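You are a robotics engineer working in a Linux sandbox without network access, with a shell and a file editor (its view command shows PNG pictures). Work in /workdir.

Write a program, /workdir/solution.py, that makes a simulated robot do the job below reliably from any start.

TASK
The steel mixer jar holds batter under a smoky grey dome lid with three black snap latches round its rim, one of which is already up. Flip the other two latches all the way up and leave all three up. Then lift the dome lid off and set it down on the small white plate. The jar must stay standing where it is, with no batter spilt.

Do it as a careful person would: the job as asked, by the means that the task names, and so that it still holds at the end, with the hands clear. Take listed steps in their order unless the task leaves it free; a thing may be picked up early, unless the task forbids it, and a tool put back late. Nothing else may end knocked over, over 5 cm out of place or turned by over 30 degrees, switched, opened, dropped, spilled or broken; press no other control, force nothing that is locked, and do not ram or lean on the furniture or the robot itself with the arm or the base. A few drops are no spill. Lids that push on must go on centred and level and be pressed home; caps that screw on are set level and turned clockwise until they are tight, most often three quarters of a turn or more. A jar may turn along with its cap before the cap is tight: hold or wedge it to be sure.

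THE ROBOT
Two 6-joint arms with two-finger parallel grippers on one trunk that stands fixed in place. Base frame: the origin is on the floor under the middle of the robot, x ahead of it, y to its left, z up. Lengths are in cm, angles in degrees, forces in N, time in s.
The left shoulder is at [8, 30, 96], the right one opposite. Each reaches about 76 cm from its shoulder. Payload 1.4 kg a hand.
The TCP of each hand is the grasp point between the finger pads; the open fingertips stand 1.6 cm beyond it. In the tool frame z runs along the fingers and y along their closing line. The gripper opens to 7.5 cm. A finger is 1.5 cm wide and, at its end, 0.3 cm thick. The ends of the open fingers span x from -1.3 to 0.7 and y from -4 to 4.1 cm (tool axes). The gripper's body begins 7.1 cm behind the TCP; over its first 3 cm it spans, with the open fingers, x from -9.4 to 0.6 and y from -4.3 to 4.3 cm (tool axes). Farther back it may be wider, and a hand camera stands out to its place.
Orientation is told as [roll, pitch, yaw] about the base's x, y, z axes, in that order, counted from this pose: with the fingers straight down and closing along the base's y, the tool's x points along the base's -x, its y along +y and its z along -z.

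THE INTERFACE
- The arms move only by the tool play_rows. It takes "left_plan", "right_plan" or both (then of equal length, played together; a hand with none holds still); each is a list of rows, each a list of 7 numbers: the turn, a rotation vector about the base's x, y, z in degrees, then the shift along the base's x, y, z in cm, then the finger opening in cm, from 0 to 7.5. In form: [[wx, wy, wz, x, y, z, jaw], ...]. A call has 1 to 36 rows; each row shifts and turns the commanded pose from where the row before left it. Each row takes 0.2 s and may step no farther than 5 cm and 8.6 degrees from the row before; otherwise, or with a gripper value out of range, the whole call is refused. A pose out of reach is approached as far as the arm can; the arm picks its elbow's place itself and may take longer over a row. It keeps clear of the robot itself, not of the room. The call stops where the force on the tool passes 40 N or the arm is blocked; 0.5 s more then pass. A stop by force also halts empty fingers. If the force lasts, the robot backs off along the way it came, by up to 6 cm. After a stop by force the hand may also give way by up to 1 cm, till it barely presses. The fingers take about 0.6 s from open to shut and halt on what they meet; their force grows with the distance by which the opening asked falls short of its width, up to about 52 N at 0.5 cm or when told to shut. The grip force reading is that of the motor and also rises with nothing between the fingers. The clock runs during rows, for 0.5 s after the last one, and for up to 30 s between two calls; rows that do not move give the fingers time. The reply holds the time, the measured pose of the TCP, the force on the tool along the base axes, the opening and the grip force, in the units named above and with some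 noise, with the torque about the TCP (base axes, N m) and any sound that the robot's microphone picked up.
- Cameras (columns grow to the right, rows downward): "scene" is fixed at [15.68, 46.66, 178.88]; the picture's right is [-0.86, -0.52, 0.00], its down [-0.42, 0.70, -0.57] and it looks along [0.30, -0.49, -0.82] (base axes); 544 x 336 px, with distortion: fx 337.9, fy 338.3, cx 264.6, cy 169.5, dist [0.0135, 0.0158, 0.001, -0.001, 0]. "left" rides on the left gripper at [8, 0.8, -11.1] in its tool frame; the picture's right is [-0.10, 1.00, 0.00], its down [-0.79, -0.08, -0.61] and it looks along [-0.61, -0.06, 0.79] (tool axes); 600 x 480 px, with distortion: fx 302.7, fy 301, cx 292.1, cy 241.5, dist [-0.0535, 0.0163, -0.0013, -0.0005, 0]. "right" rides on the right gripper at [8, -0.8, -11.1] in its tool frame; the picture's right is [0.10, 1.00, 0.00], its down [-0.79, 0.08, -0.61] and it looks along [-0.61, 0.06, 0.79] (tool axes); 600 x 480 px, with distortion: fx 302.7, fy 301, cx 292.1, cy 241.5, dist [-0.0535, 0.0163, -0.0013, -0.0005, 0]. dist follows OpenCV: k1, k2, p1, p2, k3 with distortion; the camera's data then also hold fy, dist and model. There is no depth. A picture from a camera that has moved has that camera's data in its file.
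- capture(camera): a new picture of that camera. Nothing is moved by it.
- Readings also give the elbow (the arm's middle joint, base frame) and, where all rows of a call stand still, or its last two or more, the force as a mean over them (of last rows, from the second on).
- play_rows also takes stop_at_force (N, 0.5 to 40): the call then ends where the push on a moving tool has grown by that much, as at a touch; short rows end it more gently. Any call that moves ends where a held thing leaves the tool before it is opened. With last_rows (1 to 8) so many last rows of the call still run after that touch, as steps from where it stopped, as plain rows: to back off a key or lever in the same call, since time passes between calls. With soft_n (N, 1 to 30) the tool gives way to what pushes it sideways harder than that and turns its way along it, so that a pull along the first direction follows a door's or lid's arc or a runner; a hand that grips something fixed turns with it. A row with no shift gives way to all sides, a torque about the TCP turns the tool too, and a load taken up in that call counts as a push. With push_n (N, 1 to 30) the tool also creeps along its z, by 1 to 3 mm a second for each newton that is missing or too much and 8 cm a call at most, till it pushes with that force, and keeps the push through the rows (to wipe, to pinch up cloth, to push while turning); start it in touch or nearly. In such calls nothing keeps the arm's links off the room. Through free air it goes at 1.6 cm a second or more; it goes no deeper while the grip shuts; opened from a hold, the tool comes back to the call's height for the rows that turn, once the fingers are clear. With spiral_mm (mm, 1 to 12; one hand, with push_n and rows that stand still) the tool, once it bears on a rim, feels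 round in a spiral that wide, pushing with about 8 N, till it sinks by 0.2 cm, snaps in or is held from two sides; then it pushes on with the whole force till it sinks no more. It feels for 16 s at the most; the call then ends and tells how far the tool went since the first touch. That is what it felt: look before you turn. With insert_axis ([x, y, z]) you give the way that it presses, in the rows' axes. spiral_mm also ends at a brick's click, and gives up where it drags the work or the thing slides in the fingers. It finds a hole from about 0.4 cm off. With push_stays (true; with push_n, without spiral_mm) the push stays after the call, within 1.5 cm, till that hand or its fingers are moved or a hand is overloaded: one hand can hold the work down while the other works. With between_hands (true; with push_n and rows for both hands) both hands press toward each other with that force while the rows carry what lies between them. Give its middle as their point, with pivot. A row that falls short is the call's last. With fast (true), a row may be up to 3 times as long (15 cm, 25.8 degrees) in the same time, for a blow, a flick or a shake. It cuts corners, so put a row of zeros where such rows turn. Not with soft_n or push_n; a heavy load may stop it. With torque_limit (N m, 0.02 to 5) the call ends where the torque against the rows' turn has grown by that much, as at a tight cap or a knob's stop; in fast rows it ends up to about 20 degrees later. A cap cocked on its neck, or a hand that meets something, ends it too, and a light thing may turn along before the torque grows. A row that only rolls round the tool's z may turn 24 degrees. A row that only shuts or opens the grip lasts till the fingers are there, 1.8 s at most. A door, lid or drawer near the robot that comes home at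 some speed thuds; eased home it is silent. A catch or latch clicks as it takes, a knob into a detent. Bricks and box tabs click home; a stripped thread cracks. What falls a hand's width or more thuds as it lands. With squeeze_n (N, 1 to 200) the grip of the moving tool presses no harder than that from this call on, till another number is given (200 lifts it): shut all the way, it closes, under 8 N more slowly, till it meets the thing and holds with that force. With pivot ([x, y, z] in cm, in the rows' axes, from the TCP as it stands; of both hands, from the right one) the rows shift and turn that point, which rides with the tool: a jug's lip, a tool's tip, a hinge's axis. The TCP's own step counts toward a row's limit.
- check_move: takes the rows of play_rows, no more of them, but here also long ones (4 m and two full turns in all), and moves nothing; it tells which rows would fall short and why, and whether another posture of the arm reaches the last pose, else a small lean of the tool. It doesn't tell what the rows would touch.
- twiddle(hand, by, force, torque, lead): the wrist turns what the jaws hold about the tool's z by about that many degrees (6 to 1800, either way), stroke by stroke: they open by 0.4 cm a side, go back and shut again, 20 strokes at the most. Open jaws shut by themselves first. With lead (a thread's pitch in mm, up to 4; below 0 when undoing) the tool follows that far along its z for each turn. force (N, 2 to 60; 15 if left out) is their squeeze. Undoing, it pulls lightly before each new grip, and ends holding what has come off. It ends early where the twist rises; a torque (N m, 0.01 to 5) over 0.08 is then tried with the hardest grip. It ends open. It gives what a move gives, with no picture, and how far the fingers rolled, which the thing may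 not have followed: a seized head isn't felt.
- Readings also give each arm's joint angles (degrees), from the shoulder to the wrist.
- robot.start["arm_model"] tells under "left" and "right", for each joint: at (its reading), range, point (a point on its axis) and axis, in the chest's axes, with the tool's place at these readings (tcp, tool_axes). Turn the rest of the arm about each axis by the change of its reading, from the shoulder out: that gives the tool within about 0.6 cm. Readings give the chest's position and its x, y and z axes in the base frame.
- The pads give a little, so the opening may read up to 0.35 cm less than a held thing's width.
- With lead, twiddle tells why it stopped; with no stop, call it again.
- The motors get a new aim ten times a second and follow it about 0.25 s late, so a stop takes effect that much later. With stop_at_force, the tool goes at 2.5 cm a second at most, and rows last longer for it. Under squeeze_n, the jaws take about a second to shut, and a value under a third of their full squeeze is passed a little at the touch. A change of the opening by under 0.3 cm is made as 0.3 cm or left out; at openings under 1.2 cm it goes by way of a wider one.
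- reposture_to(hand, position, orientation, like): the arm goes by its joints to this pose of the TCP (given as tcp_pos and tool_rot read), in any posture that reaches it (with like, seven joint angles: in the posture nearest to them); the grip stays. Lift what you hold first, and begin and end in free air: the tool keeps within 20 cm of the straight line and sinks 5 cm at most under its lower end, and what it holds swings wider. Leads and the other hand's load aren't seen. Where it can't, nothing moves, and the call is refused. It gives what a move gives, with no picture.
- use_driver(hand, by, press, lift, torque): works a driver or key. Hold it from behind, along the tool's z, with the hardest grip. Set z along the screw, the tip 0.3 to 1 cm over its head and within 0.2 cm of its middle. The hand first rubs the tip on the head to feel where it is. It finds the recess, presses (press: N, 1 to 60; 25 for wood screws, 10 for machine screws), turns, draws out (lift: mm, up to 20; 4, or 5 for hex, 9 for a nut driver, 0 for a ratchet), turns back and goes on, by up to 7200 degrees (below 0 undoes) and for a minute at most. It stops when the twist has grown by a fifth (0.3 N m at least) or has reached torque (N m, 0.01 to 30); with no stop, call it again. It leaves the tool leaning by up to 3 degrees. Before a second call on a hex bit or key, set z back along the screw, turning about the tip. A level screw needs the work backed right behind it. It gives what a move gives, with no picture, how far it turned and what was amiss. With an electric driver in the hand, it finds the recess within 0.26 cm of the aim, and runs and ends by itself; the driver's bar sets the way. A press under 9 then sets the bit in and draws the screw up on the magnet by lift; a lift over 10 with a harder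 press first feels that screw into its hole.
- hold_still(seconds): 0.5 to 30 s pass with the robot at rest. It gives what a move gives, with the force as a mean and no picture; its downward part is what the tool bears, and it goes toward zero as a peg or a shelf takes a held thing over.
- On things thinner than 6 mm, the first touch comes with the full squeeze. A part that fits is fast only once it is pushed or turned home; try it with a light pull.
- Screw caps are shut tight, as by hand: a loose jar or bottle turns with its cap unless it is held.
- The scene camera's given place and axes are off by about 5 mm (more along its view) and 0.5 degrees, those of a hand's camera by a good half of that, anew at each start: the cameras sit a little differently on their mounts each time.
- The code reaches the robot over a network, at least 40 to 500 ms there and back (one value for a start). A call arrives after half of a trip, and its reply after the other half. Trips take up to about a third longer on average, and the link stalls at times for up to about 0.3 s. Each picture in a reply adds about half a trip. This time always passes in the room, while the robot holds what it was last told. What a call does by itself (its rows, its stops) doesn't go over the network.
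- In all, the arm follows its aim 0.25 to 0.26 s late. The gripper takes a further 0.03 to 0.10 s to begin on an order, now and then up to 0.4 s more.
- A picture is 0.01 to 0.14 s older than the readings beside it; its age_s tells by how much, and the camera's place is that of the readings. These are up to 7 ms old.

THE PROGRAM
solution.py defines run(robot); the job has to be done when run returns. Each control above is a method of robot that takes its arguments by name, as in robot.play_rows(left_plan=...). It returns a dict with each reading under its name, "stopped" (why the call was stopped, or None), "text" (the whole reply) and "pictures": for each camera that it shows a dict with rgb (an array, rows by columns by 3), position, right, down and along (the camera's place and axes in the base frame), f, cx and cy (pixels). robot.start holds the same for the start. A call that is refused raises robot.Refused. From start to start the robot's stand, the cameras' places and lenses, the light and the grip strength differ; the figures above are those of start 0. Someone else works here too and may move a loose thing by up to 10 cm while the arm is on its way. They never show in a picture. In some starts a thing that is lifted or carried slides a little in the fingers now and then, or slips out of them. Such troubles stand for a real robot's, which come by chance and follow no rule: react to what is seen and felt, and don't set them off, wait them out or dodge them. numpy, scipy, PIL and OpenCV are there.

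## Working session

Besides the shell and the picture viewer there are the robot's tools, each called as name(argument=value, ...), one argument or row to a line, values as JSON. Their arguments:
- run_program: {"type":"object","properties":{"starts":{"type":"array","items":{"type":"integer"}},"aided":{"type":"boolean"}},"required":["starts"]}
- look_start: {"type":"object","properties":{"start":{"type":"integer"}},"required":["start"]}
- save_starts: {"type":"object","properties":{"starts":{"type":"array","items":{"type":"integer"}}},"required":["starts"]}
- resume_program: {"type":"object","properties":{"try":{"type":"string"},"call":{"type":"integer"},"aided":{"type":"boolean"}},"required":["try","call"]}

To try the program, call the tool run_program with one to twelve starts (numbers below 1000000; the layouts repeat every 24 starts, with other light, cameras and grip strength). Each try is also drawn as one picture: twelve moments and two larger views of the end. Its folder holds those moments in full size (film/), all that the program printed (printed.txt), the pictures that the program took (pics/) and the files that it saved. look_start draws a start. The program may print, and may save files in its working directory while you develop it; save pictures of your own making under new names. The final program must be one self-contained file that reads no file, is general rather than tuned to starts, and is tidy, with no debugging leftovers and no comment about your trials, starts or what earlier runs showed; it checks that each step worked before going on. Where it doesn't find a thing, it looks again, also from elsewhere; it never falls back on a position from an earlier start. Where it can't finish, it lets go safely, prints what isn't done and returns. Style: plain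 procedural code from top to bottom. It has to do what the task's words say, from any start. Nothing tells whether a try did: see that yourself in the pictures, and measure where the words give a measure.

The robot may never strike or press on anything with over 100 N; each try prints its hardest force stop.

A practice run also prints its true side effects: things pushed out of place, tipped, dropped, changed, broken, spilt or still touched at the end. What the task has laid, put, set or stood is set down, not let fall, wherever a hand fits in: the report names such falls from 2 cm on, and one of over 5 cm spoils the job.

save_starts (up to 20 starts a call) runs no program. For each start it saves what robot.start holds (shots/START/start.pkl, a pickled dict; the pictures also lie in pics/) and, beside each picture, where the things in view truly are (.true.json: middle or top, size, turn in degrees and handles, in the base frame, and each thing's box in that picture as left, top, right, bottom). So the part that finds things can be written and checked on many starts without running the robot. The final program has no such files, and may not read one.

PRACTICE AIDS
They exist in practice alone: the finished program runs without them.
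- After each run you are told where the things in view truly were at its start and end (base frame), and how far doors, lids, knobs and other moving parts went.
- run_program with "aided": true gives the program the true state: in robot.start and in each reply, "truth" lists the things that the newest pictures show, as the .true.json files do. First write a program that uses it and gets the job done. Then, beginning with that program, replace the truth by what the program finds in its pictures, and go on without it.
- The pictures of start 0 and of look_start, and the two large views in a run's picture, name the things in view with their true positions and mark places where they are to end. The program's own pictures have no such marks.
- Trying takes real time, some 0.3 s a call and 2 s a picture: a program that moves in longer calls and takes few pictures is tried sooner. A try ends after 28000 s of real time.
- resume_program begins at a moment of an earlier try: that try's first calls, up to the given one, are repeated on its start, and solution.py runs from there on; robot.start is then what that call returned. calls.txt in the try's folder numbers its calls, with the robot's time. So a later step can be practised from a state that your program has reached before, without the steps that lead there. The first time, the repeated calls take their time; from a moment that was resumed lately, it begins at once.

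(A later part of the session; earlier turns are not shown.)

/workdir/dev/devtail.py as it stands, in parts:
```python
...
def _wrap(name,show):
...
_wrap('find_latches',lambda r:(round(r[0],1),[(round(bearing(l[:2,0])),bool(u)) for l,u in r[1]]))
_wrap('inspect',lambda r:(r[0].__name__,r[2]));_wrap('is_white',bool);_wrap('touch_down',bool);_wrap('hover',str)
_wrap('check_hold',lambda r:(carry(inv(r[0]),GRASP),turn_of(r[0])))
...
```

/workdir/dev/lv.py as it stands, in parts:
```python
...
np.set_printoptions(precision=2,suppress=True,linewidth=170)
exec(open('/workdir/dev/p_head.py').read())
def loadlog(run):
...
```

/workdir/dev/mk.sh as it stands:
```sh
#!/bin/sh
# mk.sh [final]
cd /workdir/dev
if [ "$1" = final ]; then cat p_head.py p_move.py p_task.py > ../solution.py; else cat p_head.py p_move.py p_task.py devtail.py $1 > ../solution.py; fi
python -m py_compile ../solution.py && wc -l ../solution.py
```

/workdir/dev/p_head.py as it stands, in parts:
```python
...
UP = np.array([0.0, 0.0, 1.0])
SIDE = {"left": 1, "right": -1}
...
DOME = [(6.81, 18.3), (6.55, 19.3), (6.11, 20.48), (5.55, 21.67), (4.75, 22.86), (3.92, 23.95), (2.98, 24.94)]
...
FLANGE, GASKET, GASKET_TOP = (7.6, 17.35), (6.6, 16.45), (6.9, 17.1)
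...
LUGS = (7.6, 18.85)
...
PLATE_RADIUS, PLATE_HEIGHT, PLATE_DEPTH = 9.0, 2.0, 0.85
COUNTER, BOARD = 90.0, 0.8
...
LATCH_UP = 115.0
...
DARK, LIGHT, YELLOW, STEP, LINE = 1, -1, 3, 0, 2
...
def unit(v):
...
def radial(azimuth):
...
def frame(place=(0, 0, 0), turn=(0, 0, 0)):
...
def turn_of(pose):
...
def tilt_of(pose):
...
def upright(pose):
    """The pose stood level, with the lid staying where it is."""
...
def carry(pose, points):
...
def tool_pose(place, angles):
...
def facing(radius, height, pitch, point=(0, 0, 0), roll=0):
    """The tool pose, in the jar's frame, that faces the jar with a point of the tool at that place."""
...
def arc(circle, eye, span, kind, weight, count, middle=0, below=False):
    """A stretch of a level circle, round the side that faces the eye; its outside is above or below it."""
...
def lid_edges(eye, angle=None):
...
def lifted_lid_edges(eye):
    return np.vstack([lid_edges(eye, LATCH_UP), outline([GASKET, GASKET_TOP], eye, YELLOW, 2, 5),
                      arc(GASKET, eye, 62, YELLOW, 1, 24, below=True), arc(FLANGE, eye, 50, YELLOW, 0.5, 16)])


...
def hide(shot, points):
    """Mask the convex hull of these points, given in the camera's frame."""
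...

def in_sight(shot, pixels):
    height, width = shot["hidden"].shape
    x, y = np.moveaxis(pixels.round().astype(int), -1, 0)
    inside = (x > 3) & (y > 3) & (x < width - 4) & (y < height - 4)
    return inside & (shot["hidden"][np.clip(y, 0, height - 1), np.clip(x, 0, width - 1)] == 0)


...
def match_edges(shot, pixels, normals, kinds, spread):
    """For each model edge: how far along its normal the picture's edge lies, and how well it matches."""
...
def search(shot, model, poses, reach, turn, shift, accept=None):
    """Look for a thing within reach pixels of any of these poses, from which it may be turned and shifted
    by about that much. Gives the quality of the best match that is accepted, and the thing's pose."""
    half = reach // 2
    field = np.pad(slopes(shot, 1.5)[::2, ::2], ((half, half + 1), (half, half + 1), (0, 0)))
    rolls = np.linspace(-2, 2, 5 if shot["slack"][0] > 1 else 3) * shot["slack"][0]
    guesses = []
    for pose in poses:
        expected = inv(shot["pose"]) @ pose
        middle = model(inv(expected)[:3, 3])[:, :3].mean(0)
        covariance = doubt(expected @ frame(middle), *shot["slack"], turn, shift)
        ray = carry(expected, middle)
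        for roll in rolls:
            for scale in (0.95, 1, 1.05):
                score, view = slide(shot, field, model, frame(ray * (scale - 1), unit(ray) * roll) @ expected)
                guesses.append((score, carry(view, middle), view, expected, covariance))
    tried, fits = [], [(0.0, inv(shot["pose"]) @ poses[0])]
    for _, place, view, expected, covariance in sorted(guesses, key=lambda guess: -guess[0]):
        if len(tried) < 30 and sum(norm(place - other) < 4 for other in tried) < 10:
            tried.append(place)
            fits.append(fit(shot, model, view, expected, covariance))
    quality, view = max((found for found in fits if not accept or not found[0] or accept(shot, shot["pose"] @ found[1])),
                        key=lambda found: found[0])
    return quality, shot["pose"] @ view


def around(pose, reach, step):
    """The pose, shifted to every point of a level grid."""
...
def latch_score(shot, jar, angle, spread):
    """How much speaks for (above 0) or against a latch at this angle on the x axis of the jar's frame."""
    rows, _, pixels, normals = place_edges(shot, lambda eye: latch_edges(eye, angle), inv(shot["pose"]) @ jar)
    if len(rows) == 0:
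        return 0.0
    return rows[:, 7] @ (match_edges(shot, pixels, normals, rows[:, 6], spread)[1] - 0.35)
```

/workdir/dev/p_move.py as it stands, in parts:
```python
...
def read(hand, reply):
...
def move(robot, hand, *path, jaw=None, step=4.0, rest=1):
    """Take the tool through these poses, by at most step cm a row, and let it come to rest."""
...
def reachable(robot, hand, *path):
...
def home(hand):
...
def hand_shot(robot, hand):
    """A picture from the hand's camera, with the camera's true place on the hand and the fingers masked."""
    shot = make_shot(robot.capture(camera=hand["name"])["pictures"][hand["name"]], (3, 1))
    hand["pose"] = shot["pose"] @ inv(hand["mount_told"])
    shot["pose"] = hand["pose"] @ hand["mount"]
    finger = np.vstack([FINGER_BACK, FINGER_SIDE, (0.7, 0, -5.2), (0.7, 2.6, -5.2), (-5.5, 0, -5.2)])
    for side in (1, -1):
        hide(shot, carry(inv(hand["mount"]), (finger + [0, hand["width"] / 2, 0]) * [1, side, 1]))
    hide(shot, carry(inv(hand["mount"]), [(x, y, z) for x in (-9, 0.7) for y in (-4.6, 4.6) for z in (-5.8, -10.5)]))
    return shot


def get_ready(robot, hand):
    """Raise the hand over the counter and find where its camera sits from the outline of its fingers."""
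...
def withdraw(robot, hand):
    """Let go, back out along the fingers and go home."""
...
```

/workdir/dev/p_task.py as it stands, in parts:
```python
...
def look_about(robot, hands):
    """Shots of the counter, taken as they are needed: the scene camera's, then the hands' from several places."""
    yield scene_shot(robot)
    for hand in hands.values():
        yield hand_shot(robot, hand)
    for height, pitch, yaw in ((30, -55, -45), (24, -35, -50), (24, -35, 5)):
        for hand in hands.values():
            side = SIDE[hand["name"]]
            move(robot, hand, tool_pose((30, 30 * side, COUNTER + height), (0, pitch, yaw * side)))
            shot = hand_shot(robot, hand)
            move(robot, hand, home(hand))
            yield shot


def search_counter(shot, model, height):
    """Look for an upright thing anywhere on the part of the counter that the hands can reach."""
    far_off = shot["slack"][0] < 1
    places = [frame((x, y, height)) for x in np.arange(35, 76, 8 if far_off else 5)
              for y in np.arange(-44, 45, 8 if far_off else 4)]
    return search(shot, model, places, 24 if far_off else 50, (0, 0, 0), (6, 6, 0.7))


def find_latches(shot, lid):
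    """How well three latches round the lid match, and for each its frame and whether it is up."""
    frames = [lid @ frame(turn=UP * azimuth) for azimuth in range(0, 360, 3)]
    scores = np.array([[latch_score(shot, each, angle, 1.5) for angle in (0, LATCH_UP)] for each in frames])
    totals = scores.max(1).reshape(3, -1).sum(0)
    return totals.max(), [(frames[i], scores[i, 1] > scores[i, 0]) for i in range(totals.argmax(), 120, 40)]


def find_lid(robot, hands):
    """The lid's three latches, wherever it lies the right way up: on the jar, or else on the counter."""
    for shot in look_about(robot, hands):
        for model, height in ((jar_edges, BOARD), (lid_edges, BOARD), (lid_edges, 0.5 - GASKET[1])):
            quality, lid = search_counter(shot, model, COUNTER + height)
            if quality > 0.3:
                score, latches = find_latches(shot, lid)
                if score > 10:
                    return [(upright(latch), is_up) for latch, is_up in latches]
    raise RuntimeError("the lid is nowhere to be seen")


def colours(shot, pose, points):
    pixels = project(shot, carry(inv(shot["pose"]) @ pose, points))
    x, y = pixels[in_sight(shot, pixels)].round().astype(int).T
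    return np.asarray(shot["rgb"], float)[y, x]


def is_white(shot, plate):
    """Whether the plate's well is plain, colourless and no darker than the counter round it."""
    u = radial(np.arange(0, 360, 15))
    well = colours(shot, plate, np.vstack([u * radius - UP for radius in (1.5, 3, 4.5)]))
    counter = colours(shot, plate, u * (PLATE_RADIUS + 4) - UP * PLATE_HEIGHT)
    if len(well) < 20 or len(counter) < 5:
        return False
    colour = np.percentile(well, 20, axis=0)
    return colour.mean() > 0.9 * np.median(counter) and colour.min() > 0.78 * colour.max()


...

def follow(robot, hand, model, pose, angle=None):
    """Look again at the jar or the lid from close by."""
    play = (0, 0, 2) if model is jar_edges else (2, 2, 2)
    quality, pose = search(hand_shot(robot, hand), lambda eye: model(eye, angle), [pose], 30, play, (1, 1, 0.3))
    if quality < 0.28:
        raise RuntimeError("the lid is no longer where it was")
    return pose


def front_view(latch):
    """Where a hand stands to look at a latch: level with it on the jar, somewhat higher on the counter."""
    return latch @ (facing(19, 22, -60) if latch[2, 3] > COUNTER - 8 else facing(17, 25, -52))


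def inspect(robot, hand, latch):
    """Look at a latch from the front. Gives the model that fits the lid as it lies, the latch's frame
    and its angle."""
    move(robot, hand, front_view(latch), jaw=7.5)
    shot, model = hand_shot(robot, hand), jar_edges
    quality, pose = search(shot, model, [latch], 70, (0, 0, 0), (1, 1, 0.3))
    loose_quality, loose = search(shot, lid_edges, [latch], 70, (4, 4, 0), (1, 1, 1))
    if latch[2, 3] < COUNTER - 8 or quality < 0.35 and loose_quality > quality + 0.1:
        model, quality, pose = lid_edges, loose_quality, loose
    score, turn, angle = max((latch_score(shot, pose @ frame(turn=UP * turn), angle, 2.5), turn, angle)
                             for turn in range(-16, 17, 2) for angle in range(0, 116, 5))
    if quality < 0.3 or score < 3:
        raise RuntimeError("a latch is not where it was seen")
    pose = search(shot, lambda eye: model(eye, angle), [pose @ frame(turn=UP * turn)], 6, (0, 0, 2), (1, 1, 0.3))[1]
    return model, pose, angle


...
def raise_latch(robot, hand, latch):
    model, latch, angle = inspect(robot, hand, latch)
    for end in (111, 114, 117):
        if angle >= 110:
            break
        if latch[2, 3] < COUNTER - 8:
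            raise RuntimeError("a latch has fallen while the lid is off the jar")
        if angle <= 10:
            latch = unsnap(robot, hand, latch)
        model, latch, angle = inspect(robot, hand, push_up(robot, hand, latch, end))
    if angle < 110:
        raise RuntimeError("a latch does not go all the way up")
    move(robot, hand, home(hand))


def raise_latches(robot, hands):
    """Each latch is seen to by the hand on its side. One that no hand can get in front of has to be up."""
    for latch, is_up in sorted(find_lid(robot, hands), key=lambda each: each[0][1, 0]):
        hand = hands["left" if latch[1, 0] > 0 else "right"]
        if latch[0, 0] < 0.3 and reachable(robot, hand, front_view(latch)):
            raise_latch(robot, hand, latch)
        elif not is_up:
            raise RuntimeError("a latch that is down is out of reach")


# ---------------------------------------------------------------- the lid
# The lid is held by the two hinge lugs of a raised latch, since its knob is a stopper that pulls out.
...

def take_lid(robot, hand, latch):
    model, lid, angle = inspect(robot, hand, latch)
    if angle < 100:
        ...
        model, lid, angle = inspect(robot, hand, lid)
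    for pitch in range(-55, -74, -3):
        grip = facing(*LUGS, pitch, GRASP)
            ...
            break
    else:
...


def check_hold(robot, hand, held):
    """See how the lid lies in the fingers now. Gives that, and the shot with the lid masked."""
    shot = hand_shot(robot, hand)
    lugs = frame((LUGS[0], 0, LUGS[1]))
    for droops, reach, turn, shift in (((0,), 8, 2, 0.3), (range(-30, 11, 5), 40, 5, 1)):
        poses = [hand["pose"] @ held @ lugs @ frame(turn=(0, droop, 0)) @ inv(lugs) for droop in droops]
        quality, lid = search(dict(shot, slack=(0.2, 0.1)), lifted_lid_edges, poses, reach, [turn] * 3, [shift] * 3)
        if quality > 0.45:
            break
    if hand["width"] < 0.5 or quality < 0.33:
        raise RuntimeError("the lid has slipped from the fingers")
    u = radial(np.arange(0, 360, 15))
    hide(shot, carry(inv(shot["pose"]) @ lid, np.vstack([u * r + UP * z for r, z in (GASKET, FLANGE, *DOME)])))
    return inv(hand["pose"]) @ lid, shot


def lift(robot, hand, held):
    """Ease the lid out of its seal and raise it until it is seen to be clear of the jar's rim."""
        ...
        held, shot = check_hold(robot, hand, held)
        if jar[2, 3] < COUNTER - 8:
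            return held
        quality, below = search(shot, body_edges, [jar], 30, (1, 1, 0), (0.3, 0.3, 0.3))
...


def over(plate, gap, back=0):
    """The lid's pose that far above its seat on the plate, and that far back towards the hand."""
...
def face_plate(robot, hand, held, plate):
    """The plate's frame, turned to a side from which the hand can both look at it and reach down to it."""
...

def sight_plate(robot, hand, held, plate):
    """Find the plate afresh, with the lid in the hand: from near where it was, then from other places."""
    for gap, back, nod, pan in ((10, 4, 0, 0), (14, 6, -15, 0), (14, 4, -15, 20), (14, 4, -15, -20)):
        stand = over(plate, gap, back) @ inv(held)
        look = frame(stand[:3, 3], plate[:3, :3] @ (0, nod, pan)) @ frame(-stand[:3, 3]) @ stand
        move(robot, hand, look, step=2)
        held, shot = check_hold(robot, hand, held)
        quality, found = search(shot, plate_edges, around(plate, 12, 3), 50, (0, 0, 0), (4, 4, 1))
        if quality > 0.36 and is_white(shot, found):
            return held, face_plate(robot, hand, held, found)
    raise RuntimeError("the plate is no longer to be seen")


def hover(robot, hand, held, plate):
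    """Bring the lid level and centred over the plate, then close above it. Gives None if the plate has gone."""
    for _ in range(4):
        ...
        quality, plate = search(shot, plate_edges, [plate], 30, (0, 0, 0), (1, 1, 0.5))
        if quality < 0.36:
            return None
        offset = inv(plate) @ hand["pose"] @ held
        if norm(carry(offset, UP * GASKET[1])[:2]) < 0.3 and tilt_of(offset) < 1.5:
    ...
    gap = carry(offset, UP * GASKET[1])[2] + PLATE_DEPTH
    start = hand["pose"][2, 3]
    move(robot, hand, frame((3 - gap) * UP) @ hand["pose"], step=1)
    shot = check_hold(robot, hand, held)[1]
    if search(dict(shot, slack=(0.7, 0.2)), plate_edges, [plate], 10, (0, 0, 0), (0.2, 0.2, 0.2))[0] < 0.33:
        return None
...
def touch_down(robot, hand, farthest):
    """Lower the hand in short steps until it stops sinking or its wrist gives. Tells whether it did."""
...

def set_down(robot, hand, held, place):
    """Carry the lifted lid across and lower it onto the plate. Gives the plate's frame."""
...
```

View /workdir/pics/a.png

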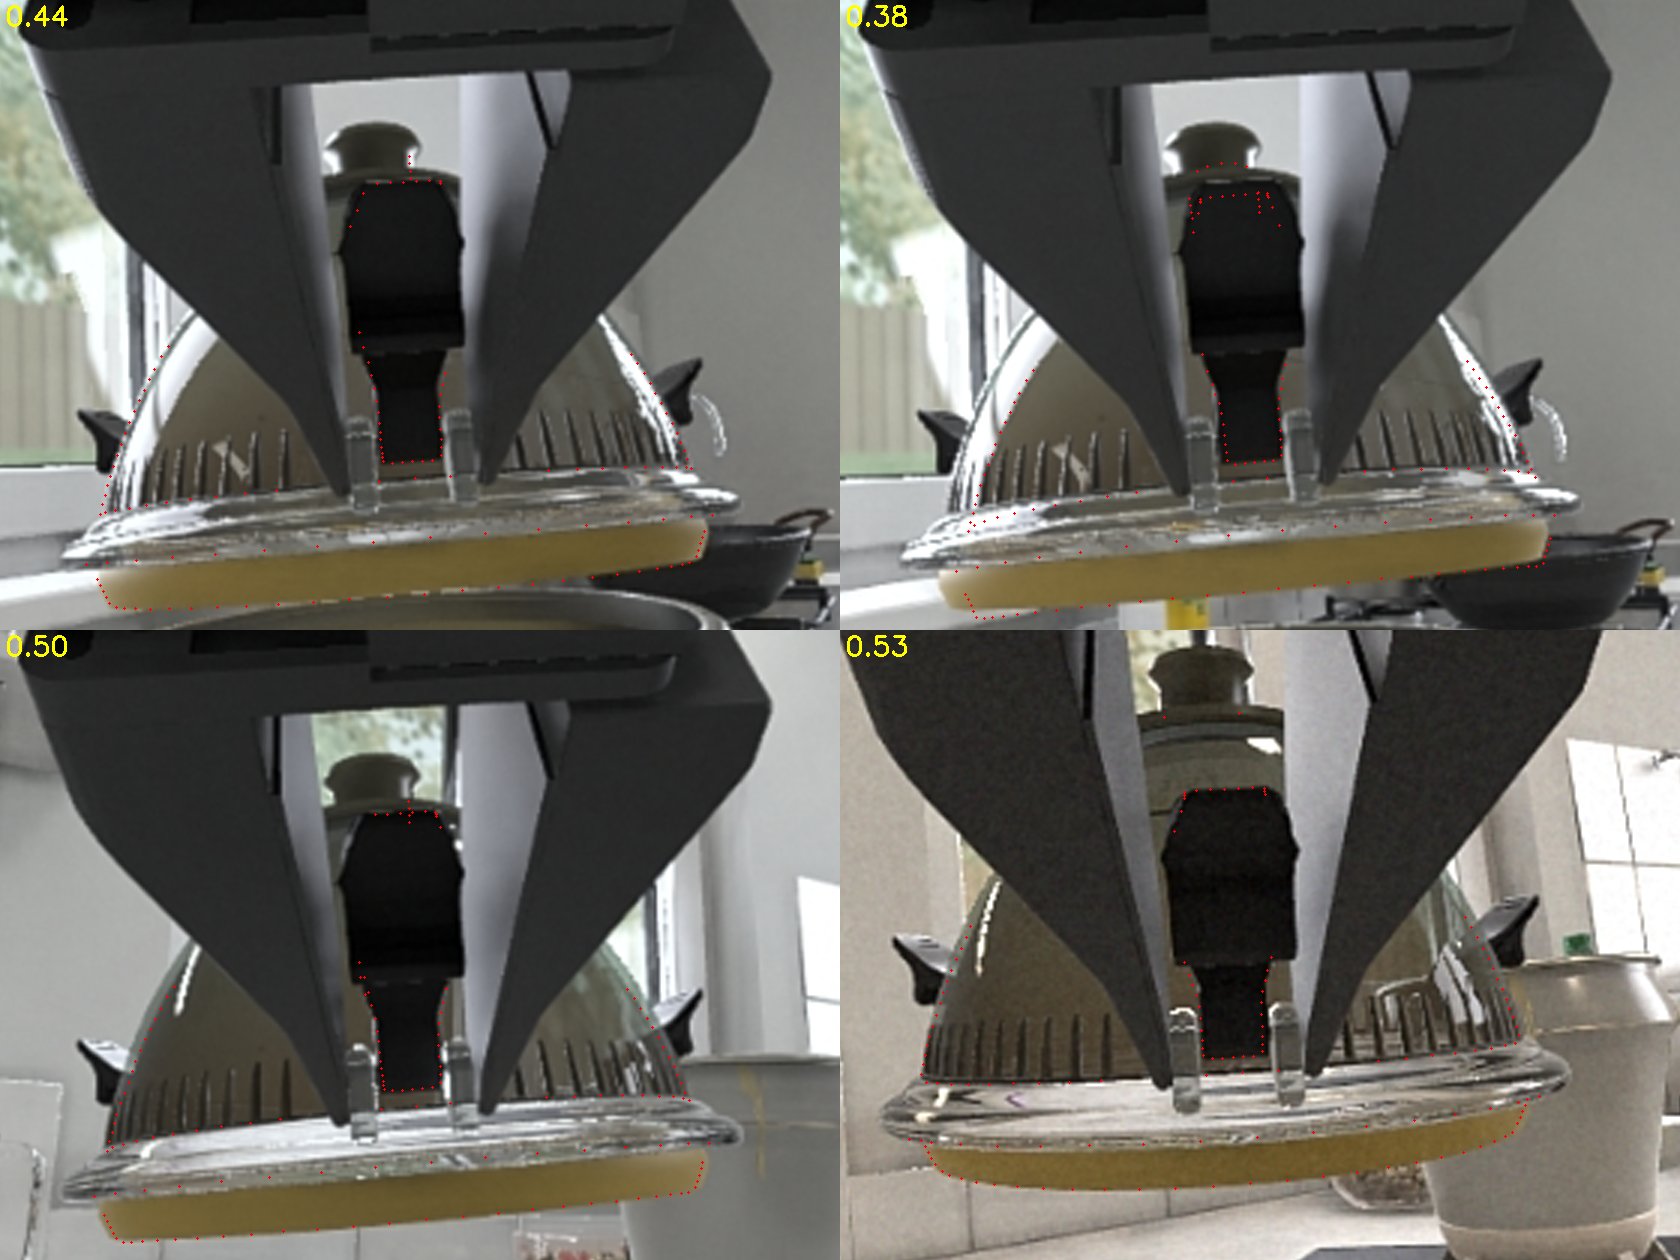

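```bash
cd /workdir/dev; python - <<'E'
s=open('p_head.py').read()
s=s.replace("arc(GASKET, eye, 62, YELLOW, 1, 24, below=True), arc(FLANGE, eye, 50, YELLOW, 0.5, 16)])","arc(GASKET, eye, 62, YELLOW, 1, 24, below=True)])")
s=s.replace('''    quality, view = max((found for found in fits if not accept or not found[0] or accept(shot, shot["pose"] @ found[1])),
                        key=lambda found: found[0])
    return quality, shot["pose"] @ view
''','''    for quality, view in sorted(fits, key=lambda found: -found[0]):
        if accept is None or accept(shot, shot["pose"] @ view):
            return quality, shot["pose"] @ view
    return 0.0, poses[0]
''')
s=s.replace('''    tried, fits = [], [(0.0, inv(shot["pose"]) @ poses[0])]''','''    tried, fits = [], []''')
s=s.replace('''    return rows[:, 7] @ (match_edges(shot, pixels, normals, rows[:, 6], spread)[1] - 0.35)
''','''    return rows[:, 7] @ (match_edges(shot, pixels, normals, rows[:, 6], spread)[1] - 0.35)


def measure_latch(shot, jar, span):
    """The best score for a latch within span degrees of the frame's x axis, that turn, and the latch's angle."""
    return max((latch_score(shot, jar @ frame(turn=UP * turn), angle, 2.5), turn, angle)
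               for turn in range(-span, span + 1, 2) for angle in range(0, 116, 5))
''')
s=s.replace('''def in_sight(''','''def hide_lid(shot, lid):
    u = radial(np.arange(0, 360, 15))
    hide(shot, carry(inv(shot["pose"]) @ lid, np.vstack([u * r + UP * z for r, z in (GASKET, FLANGE, *DOME)])))


def in_sight(''')
open('p_head.py','w').write(s)
s=open('p_move.py').read()
s=s.replace("for z in (-5.8, -10.5)","for z in (-6.0, -10.5)")
open('p_move.py','w').write(s)

s=open('p_task.py').read()
def between(a,b,new):
    global s
    i=s.index(a);j=s.index(b,i) if b else len(s);s=s[:i]+new+s[j:]
between('    for height, pitch, yaw in','def search_counter','''    for x, y, height, pitch, yaw in ((38, 30, 28, -45, -35), (36, 28, 24, -30, 10), (36, 24, 22, -35, -40)):
        for hand in hands.values():
            side = SIDE[hand["name"]]
            move(robot, hand, tool_pose((x, y * side, COUNTER + height), (0, pitch, yaw * side)))
            shot = hand_shot(robot, hand)
            move(robot, hand, home(hand))
            yield shot


''')
between('def search_counter','def find_latches','''def search_counter(shot, model, height, accept=None):
    """Look for an upright thing anywhere on the part of the counter that the hands can reach."""
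    step, reach = (8, 24) if shot["slack"][0] < 1 else (5, 50)
    places = [frame((x, y, height)) for x in range(35, 76, step) for y in range(-40, 41, step)]
    return search(shot, model, places, reach, (0, 0, 0), (6, 6, 0.7), accept)


''')
between('def find_lid','def colours','''def find_lid(robot, hands):
    """The lid's three latches, wherever it lies the right way up: on the jar, or else on the counter."""
    for shot in look_about(robot, hands):
        for model, height in ((jar_edges, BOARD), (lid_edges, BOARD), (lid_edges, 0.5 - GASKET[1])):
            quality, lid = search_counter(shot, model, COUNTER + height)
            if quality > 0.3:
                score, latches = find_latches(shot, lid)
                if score > 10:
                    return [(upright(latch), is_up) for latch, is_up in latches]
    raise RuntimeError("the lid is nowhere to be seen")


def on_jar(lid):
    return lid[2, 3] > COUNTER - GASKET[1] / 2


''')
between('def is_white','def follow','''def is_plate(shot, plate):
    """Whether it lies on the counter, is seen from well above, and is white and lighter than the counter."""
    eye = shot["pose"][:3, 3] - plate[:3, 3]
    if abs(plate[2, 3] - COUNTER - PLATE_HEIGHT) > 4.5 or tilt_of(plate) > 11 or eye[2] < 0.2 * norm(eye):
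        return False
    u = radial(np.arange(0, 360, 15))
    well = colours(shot, plate, np.vstack([u * radius - UP for radius in (1.5, 3, 4.5)]))
    counter = colours(shot, plate, u * (PLATE_RADIUS + 4) - UP * PLATE_HEIGHT)
    if len(well) < 20 or len(counter) < 5:
        return False
    colour = np.percentile(well, 20, axis=0)
    return colour.mean() > 0.95 * np.median(counter) and colour.min() > 0.78 * colour.max()


def find_plate(robot, hands, seen):
    found = []
    for count, shot in enumerate(look_about(robot, hands), 1):
        found.append(search_counter(shot, plate_edges, COUNTER + PLATE_HEIGHT, is_plate))
        quality, plate = max(found, key=lambda each: each[0])
        if count >= 3 and quality > 0.44:
            seen["plate"] = plate[:3, 3]
            return
    raise RuntimeError("the plate is nowhere to be seen")


''')
s=s.replace("(facing(19, 22, -60) if latch[2, 3] > COUNTER - 8 else facing(17, 25, -52))","(facing(20, 22, -60) if on_jar(latch) else facing(16, 24, -54))")
between('    shot, model = hand_shot(robot, hand), jar_edges','    pose = search(shot, lambda eye: model(eye, angle)','''    shot, model = hand_shot(robot, hand), jar_edges
    quality, pose = search(shot, model, [latch], 70, (0, 0, 0), (1, 1, 0.3)) if on_jar(latch) else (0.0, latch)
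    if quality < 0.38:
        loose_quality, loose = search(shot, lid_edges, [latch], 70, (4, 4, 0), (1, 1, 1))
        if loose_quality > quality + 0.1:
            model, quality, pose = lid_edges, loose_quality, loose
    score, turn, angle = measure_latch(shot, pose, 16)
    if quality < 0.3 or score < 3:
        raise RuntimeError("a latch is not where it was seen")
''')
s=s.replace("        if latch[2, 3] < COUNTER - 8:\n            raise RuntimeError(\"a latch has fallen while the lid is off the jar\")","        if model is not jar_edges:\n            raise RuntimeError(\"a latch is down while the lid is loose\")")
between('def raise_latches','# ---------------------------------------------------------------- the lid','''def raise_latches(robot, hands, seen):
    """Each latch is seen to by the hand on its side. One that no hand can get in front of has to be up."""
    for latch, is_up in sorted(find_lid(robot, hands), key=lambda each: each[0][1, 0]):
        seen["jar"] = latch[:3, 3]
        hand = hands["left" if latch[1, 0] > 0 else "right"]
        if latch[0, 0] < 0.3 and reachable(robot, hand, front_view(latch)):
            raise_latch(robot, hand, latch)
        elif not is_up:
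            raise RuntimeError("a latch that is down is out of reach")


''')
between('def take_lid','    for pitch in range(-55','''def clearance(seen, start, end):
    """How near the level line between two places comes to the jar's axis."""
    return norm(np.linspace(start[:2], end[:2], 20) - seen["jar"][:2], axis=1).min()


def choose_latch(robot, hand, seen, latches):
    """The latch that best faces the hand's shoulder, among those it can get to without brushing the jar."""
    shoulder = np.array([8, 30 * SIDE[hand["name"]], 96])
    for latch in sorted(latches, key=lambda each: each[:3, 0] @ unit(each[:3, 3] - shoulder))[:2]:
        middle, near, far = carry(latch, [(0, 0, 0), (8, 0, 0), (35, 0, 0)])
        ways = min(clearance(seen, near, far), clearance(seen, front_view(latch)[:3, 3], home(hand)[:3, 3]))
        onward = clearance(seen, middle, seen["plate"]) > min(clearance(seen, middle, middle) - 0.5, 19)
        if (on_jar(latch) or ways > 14 and onward) and reachable(robot, hand, front_view(latch)):
            return latch
    raise RuntimeError("the lid lies where the hand cannot safely take it")


def take_lid(robot, hand, latch):
    model, lid, angle = inspect(robot, hand, latch)
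    if angle < 100:
        raise_latch(robot, hand, lid)
        model, lid, angle = inspect(robot, hand, lid)
''')
between('def check_hold','def lift(','''def check_hold(robot, hand, held):
    """See whether the lid has slid in the fingers. Gives how it lies now, and the shot with the lid masked."""
    shot = hand_shot(robot, hand)
    fixed, lugs = dict(shot, slack=(0.1, 0.05)), frame((LUGS[0], 0, LUGS[1]))
    quality, lid = search(fixed, lifted_lid_edges, [hand["pose"] @ held], 4, [1] * 3, [0.15] * 3)
    droops = [lid @ lugs @ frame(turn=(0, droop, roll)) @ inv(lugs) for droop in range(-30, 16, 5) for roll in (-4, 4)]
    slid_quality, slid = search(fixed, lifted_lid_edges, droops, 40, [5] * 3, [0.6] * 3)
    if slid_quality > quality + 0.05:
        quality, lid = slid_quality, slid
    if hand["width"] < 0.5 or quality < 0.33:
        raise RuntimeError("the lid has slipped from the fingers")
    hide_lid(shot, lid)
    return inv(hand["pose"]) @ lid, shot


''')
s=s.replace("        if jar[2, 3] < COUNTER - 8:\n","        if not on_jar(jar):\n")
between('def sight_plate','def hover','''def sight_plate(robot, hand, held, plate):
    """Find the plate afresh with the lid in the hand, from near where it was and then from other places."""
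    for gap, back, nod, pan in ((10, 4, 0, 0), (13, 5, -15, 0), (13, 4, -15, 20), (13, 4, -15, -20)):
        stand = over(plate, gap, back) @ inv(held)
        look = frame(stand[:3, 3], plate[:3, :3] @ (0, nod, pan)) @ frame(-stand[:3, 3]) @ stand
        move(robot, hand, look, step=2)
        held, shot = check_hold(robot, hand, held)
        quality, found = search(shot, plate_edges, around(plate, 12, 3), 50, (0, 0, 0), (4, 4, 1), is_plate)
        if quality > 0.38:
            return held, face_plate(robot, hand, held, found)
    raise RuntimeError("the plate is no longer to be seen")


''')
between('def set_down',None,'''def set_down(robot, hand, seen, held):
    """Carry the lifted lid across and lower it until it rests on the plate."""
    plate = face_plate(robot, hand, held, frame((*seen["plate"][:2], COUNTER + PLATE_HEIGHT)))
    across = over(plate, 10, 4) @ inv(held)
    across[2, 3] = max(across[2, 3], hand["pose"][2, 3])
    move(robot, hand, across, step=2)
    for _ in range(4):
        held, plate = sight_plate(robot, hand, held, plate)
        seen["plate"] = plate[:3, 3]
        held, gap = hover(robot, hand, held, plate)
        if gap is not None:
            move(robot, hand, frame((0.9 - gap) * UP) @ hand["pose"], step=0.7)
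            touch_down(robot, hand, 2)
            return held
    raise RuntimeError("the plate does not stay in sight")


def lies_on_plate(robot, hand, seen, lid):
    """Look at the loose lid from low and from higher up, and note any latch that is seen to have fallen."""
    if norm(carry(lid, UP * GASKET[1])[:2] - seen["plate"][:2]) > 7:
        return False
    verdicts = []
    for view, jaw in ((facing(14.5, 23.5, -55), 4.5), (facing(16, 32, -38), 7.5)):
        move(robot, hand, lid @ view, jaw=jaw, step=2)
        shot = hand_shot(robot, hand)
        quality, found = search(shot, lambda eye: lid_edges(eye, LATCH_UP), [lid], 50, (3, 3, 3), (1, 1, 0.3))
        if quality < 0.33:
            continue
        lid = found
        if jaw < 7.5:
            latches = [measure_latch(shot, lid @ frame(turn=UP * azimuth), 4) for azimuth in (0, 121, -121)]
            seen["fallen"] = any(score > 4 and angle < 100 for score, _, angle in latches)
        hide_lid(shot, lid)
        seat = frame(carry(lid, UP * (GASKET[1] + PLATE_DEPTH)))
        quality, plate = search(shot, plate_edges, around(seat, 2, 2), 12, (0, 0, 0), (1.5, 1.5, 0.3))
        if quality < 0.36:
            quality, plate = search(shot, plate_edges, around(seat, 12, 3), 24, (0, 0, 0), (3, 3, 0.5), is_plate)
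        if quality > 0.36:
            verdicts.append(norm((plate - seat)[:2, 3]) < 2.5)
    move(robot, hand, home(hand), jaw=7.5)
    if not verdicts:
        raise RuntimeError("the lid and the plate cannot be made out together")
    return any(verdicts)


def move_lid(robot, hands, seen):
    hand = hands["left" if seen["plate"][1] > seen["jar"][1] else "right"]
    latch = choose_latch(robot, hand, seen, [latch for latch, _ in find_lid(robot, hands)])
    if on_jar(latch):
        seen["jar"] = latch[:3, 3]
    elif lies_on_plate(robot, hand, seen, latch):
        return
    held = take_lid(robot, hand, latch)
    try:
        held = set_down(robot, hand, seen, lift(robot, hand, held))
    except (RuntimeError, robot.Refused):
        move(robot, hand, rest=3)
        if hand["width"] > 0.5:
            touch_down(robot, hand, 25)
        raise
    lid = hand["pose"] @ held
    move(robot, hand, jaw=4.5, rest=2)
    move(robot, hand, frame(0.5 * UP) @ hand["pose"] @ frame(-4 * UP), step=1)
    if not lies_on_plate(robot, hand, seen, lid):
        raise RuntimeError("the lid has come to lie off the middle of the plate")


# ---------------------------------------------------------------- the job

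def run(robot):
    hands = {name: {"name": name, "jaw": 7.5} for name in SIDE}
    seen = {"fallen": False}
    for hand in hands.values():
        read(hand, robot.start)
        get_ready(robot, hand)
    steps = ((raise_latches, "the latches are not all up, and the lid is still on the jar"),
             (find_plate, "the latches are up, but the lid is still on the jar"),
             (move_lid, "the lid is not seen to lie on the plate"))
    for step, undone in steps:
        for _ in range(4):
            try:
                step(robot, hands, seen)
                break
            except (RuntimeError, robot.Refused) as trouble:
                print("Setback:", trouble)
                for hand in hands.values():
                    withdraw(robot, hand)
        else:
            print("Not done:", undone)
            return
    if seen["fallen"]:
        print("Not done: the lid lies on the plate, but a latch is no longer all the way up")
    else:
        print("Done: the three latches are up and the lid lies on the plate.")
''')
s=s.replace('''Gives None if the plate has gone."""''','''Gives the hold and the gap that is
    left, or no gap if the plate has gone."""''')
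s=s.replace('''        if quality < 0.36:
            return None
        offset''','''        if quality < 0.36:
            return held, None
        offset''')
s=s.replace('''    start = hand["pose"][2, 3]
    move(robot, hand, frame((3 - gap) * UP) @ hand["pose"], step=1)
    shot = check_hold(robot, hand, held)[1]
''','''    rest = carry(hand["pose"] @ held, UP * GASKET[1])[2] - gap
    move(robot, hand, frame((3 - gap) * UP) @ hand["pose"], step=1)
    held, shot = check_hold(robot, hand, held)
''')
s=s.replace('''        return None
    return gap - start + hand["pose"][2, 3]''','''        return held, None
    return held, carry(hand["pose"] @ held, UP * GASKET[1])[2] - rest''')
open('p_task.py','w').write(s)
s=open('devtail.py').read()
s=s.replace("_wrap('is_white',bool);","_wrap('lies_on_plate',bool);_wrap('measure_latch',lambda r:(round(float(r[0]),1),r[1:]));").replace("_wrap('hover',str)","_wrap('hover',lambda r:r[1])")
open('devtail.py','w').write(s)
E
./mk.sh; cat > e14.py <<'E'
from lw import *
import lv,glob,time
for run in sorted(glob.glob('/workdir/runs/01[45]_*')):
    run=run.split('/')[-1];L=lv.loadlog(run);c=np.array(L[0]['truth']['side plate']['centre'])+UP;o='';t0=time.time()
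    for e in L[:3]:
        q,p=search_counter(e['shot'],plate_edges,92,is_plate);o+=f" |{q:.2f} {norm(p[:3,3]-c) if q else 0:.0f}"
    t1=time.time()-t0
    for e in L:
        sh=e['shot']
        if e['tag'] in('stand',):
            hide_lid(sh,e['jar'])
            for d in ((0,0,0),(8,-5,0),(-7,7,0)):
                q,p=search(sh,plate_edges,around(frame(c+d),12,3),50,(0,0,0),(4,4,1),is_plate);o+=f" |s{q:.2f} {norm(p[:3,3]-c):.0f}"
        if e['tag'] in('lifted','over','h8'):
            q,p=search(dict(sh,slack=(.1,.05)),lifted_lid_edges,[e['jar']],10,[3]*3,[.5]*3);d=inv(e['jar'])@p
            o+=f" |{q:.2f} {(carry(d,(7.6,0,18.85))[0]-7.6):.1f} {turn_of(d)[1]:.0f}"
        if e['tag']=='away':
            q,lid=search(sh,lambda eye:lid_edges(eye,115),[frame(c-UP*17.3,(0,0,155))],60,(3,3,3),(1,1,.3))
            o+=' |L'+' '.join('%.0f:%d'%measure_latch(sh,lid@frame(turn=UP*a),4)[::2] for a in (0,121,-121))
    print(run[9:],o,round(t1))
E
python e14.py
```

```text
950 ../solution.py
0  |0.58 2 |0.58 3 |0.28 12 |0.50 0.1 -1 |0.58 0.2 -4 |0.53 0.2 -4 |L12:115 4:95 4:35 6
1  |0.57 2 |0.39 10 |0.63 1 |0.51 0.3 0 |0.61 -0.0 1 |0.58 -0.0 1 |L11:115 4:90 4:25 6
12  |0.56 2 |0.00 0 |0.66 1 |0.47 0.3 -0 |0.57 0.1 1 |s0.49 1 |s0.49 1 |s0.49 1 |0.55 -0.0 1 |L11:115 4:90 4:25 6
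13  |0.52 1 |0.52 3 |0.64 1 |0.46 0.4 0 |0.54 0.0 1 |s0.46 1 |s0.46 1 |s0.46 1 |0.52 -0.1 1 |L10:115 4:85 4:90 6
14  |0.54 0 |0.00 0 |0.62 1 |0.49 0.4 -2 |0.57 0.1 -1 |s0.48 1 |s0.50 1 |s0.50 1 |0.54 -0.1 -2 |L9:115 4:85 3:110 6
15  |0.56 1 |0.00 0 |0.24 31 |0.52 0.4 -1 |0.56 0.0 -0 |s0.50 1 |s0.50 1 |s0.50 1 |0.56 -0.1 -0 |L9:115 4:85 3:20 6
16  |0.53 1 |0.00 0 |0.25 31 |0.51 0.3 -1 |0.55 0.1 0 |s0.46 1 |s0.46 1 |s0.46 1 |0.54 0.1 -0 |L8:115 4:70 3:25 6
17  |0.55 1 |0.54 3 |0.63 1 |0.51 0.3 0 |0.56 0.1 1 |s0.49 1 |s0.49 1 |s0.49 1 |0.55 0.1 1 |L9:115 4:85 3:110 7
18  |0.53 2 |0.00 0 |0.63 2 |0.52 -0.1 -1 |0.58 0.1 1 |s0.43 2 |s0.44 2 |s0.44 2 |0.57 0.1 1 |L9:115 4:75 4:110 7
19  |0.57 1 |0.49 4 |0.67 1 |0.57 0.2 0 |0.61 0.3 2 |s0.54 2 |s0.54 2 |s0.54 2 |0.57 0.3 1 |L9:115 2:60 2:40 7
20  |0.54 1 |0.56 1 |0.31 52 |0.51 0.4 -1 |0.55 0.1 -1 |s0.47 1 |s0.47 1 |s0.47 1 |0.55 0.1 -1 |L9:115 2:70 3:105 7
21  |0.55 2 |0.00 0 |0.00 0 |0.51 0.4 0 |0.58 0.1 1 |s0.51 1 |s0.51 1 |s0.51 1 |0.56 -0.1 0 |L9:115 4:70 4:110 7
```

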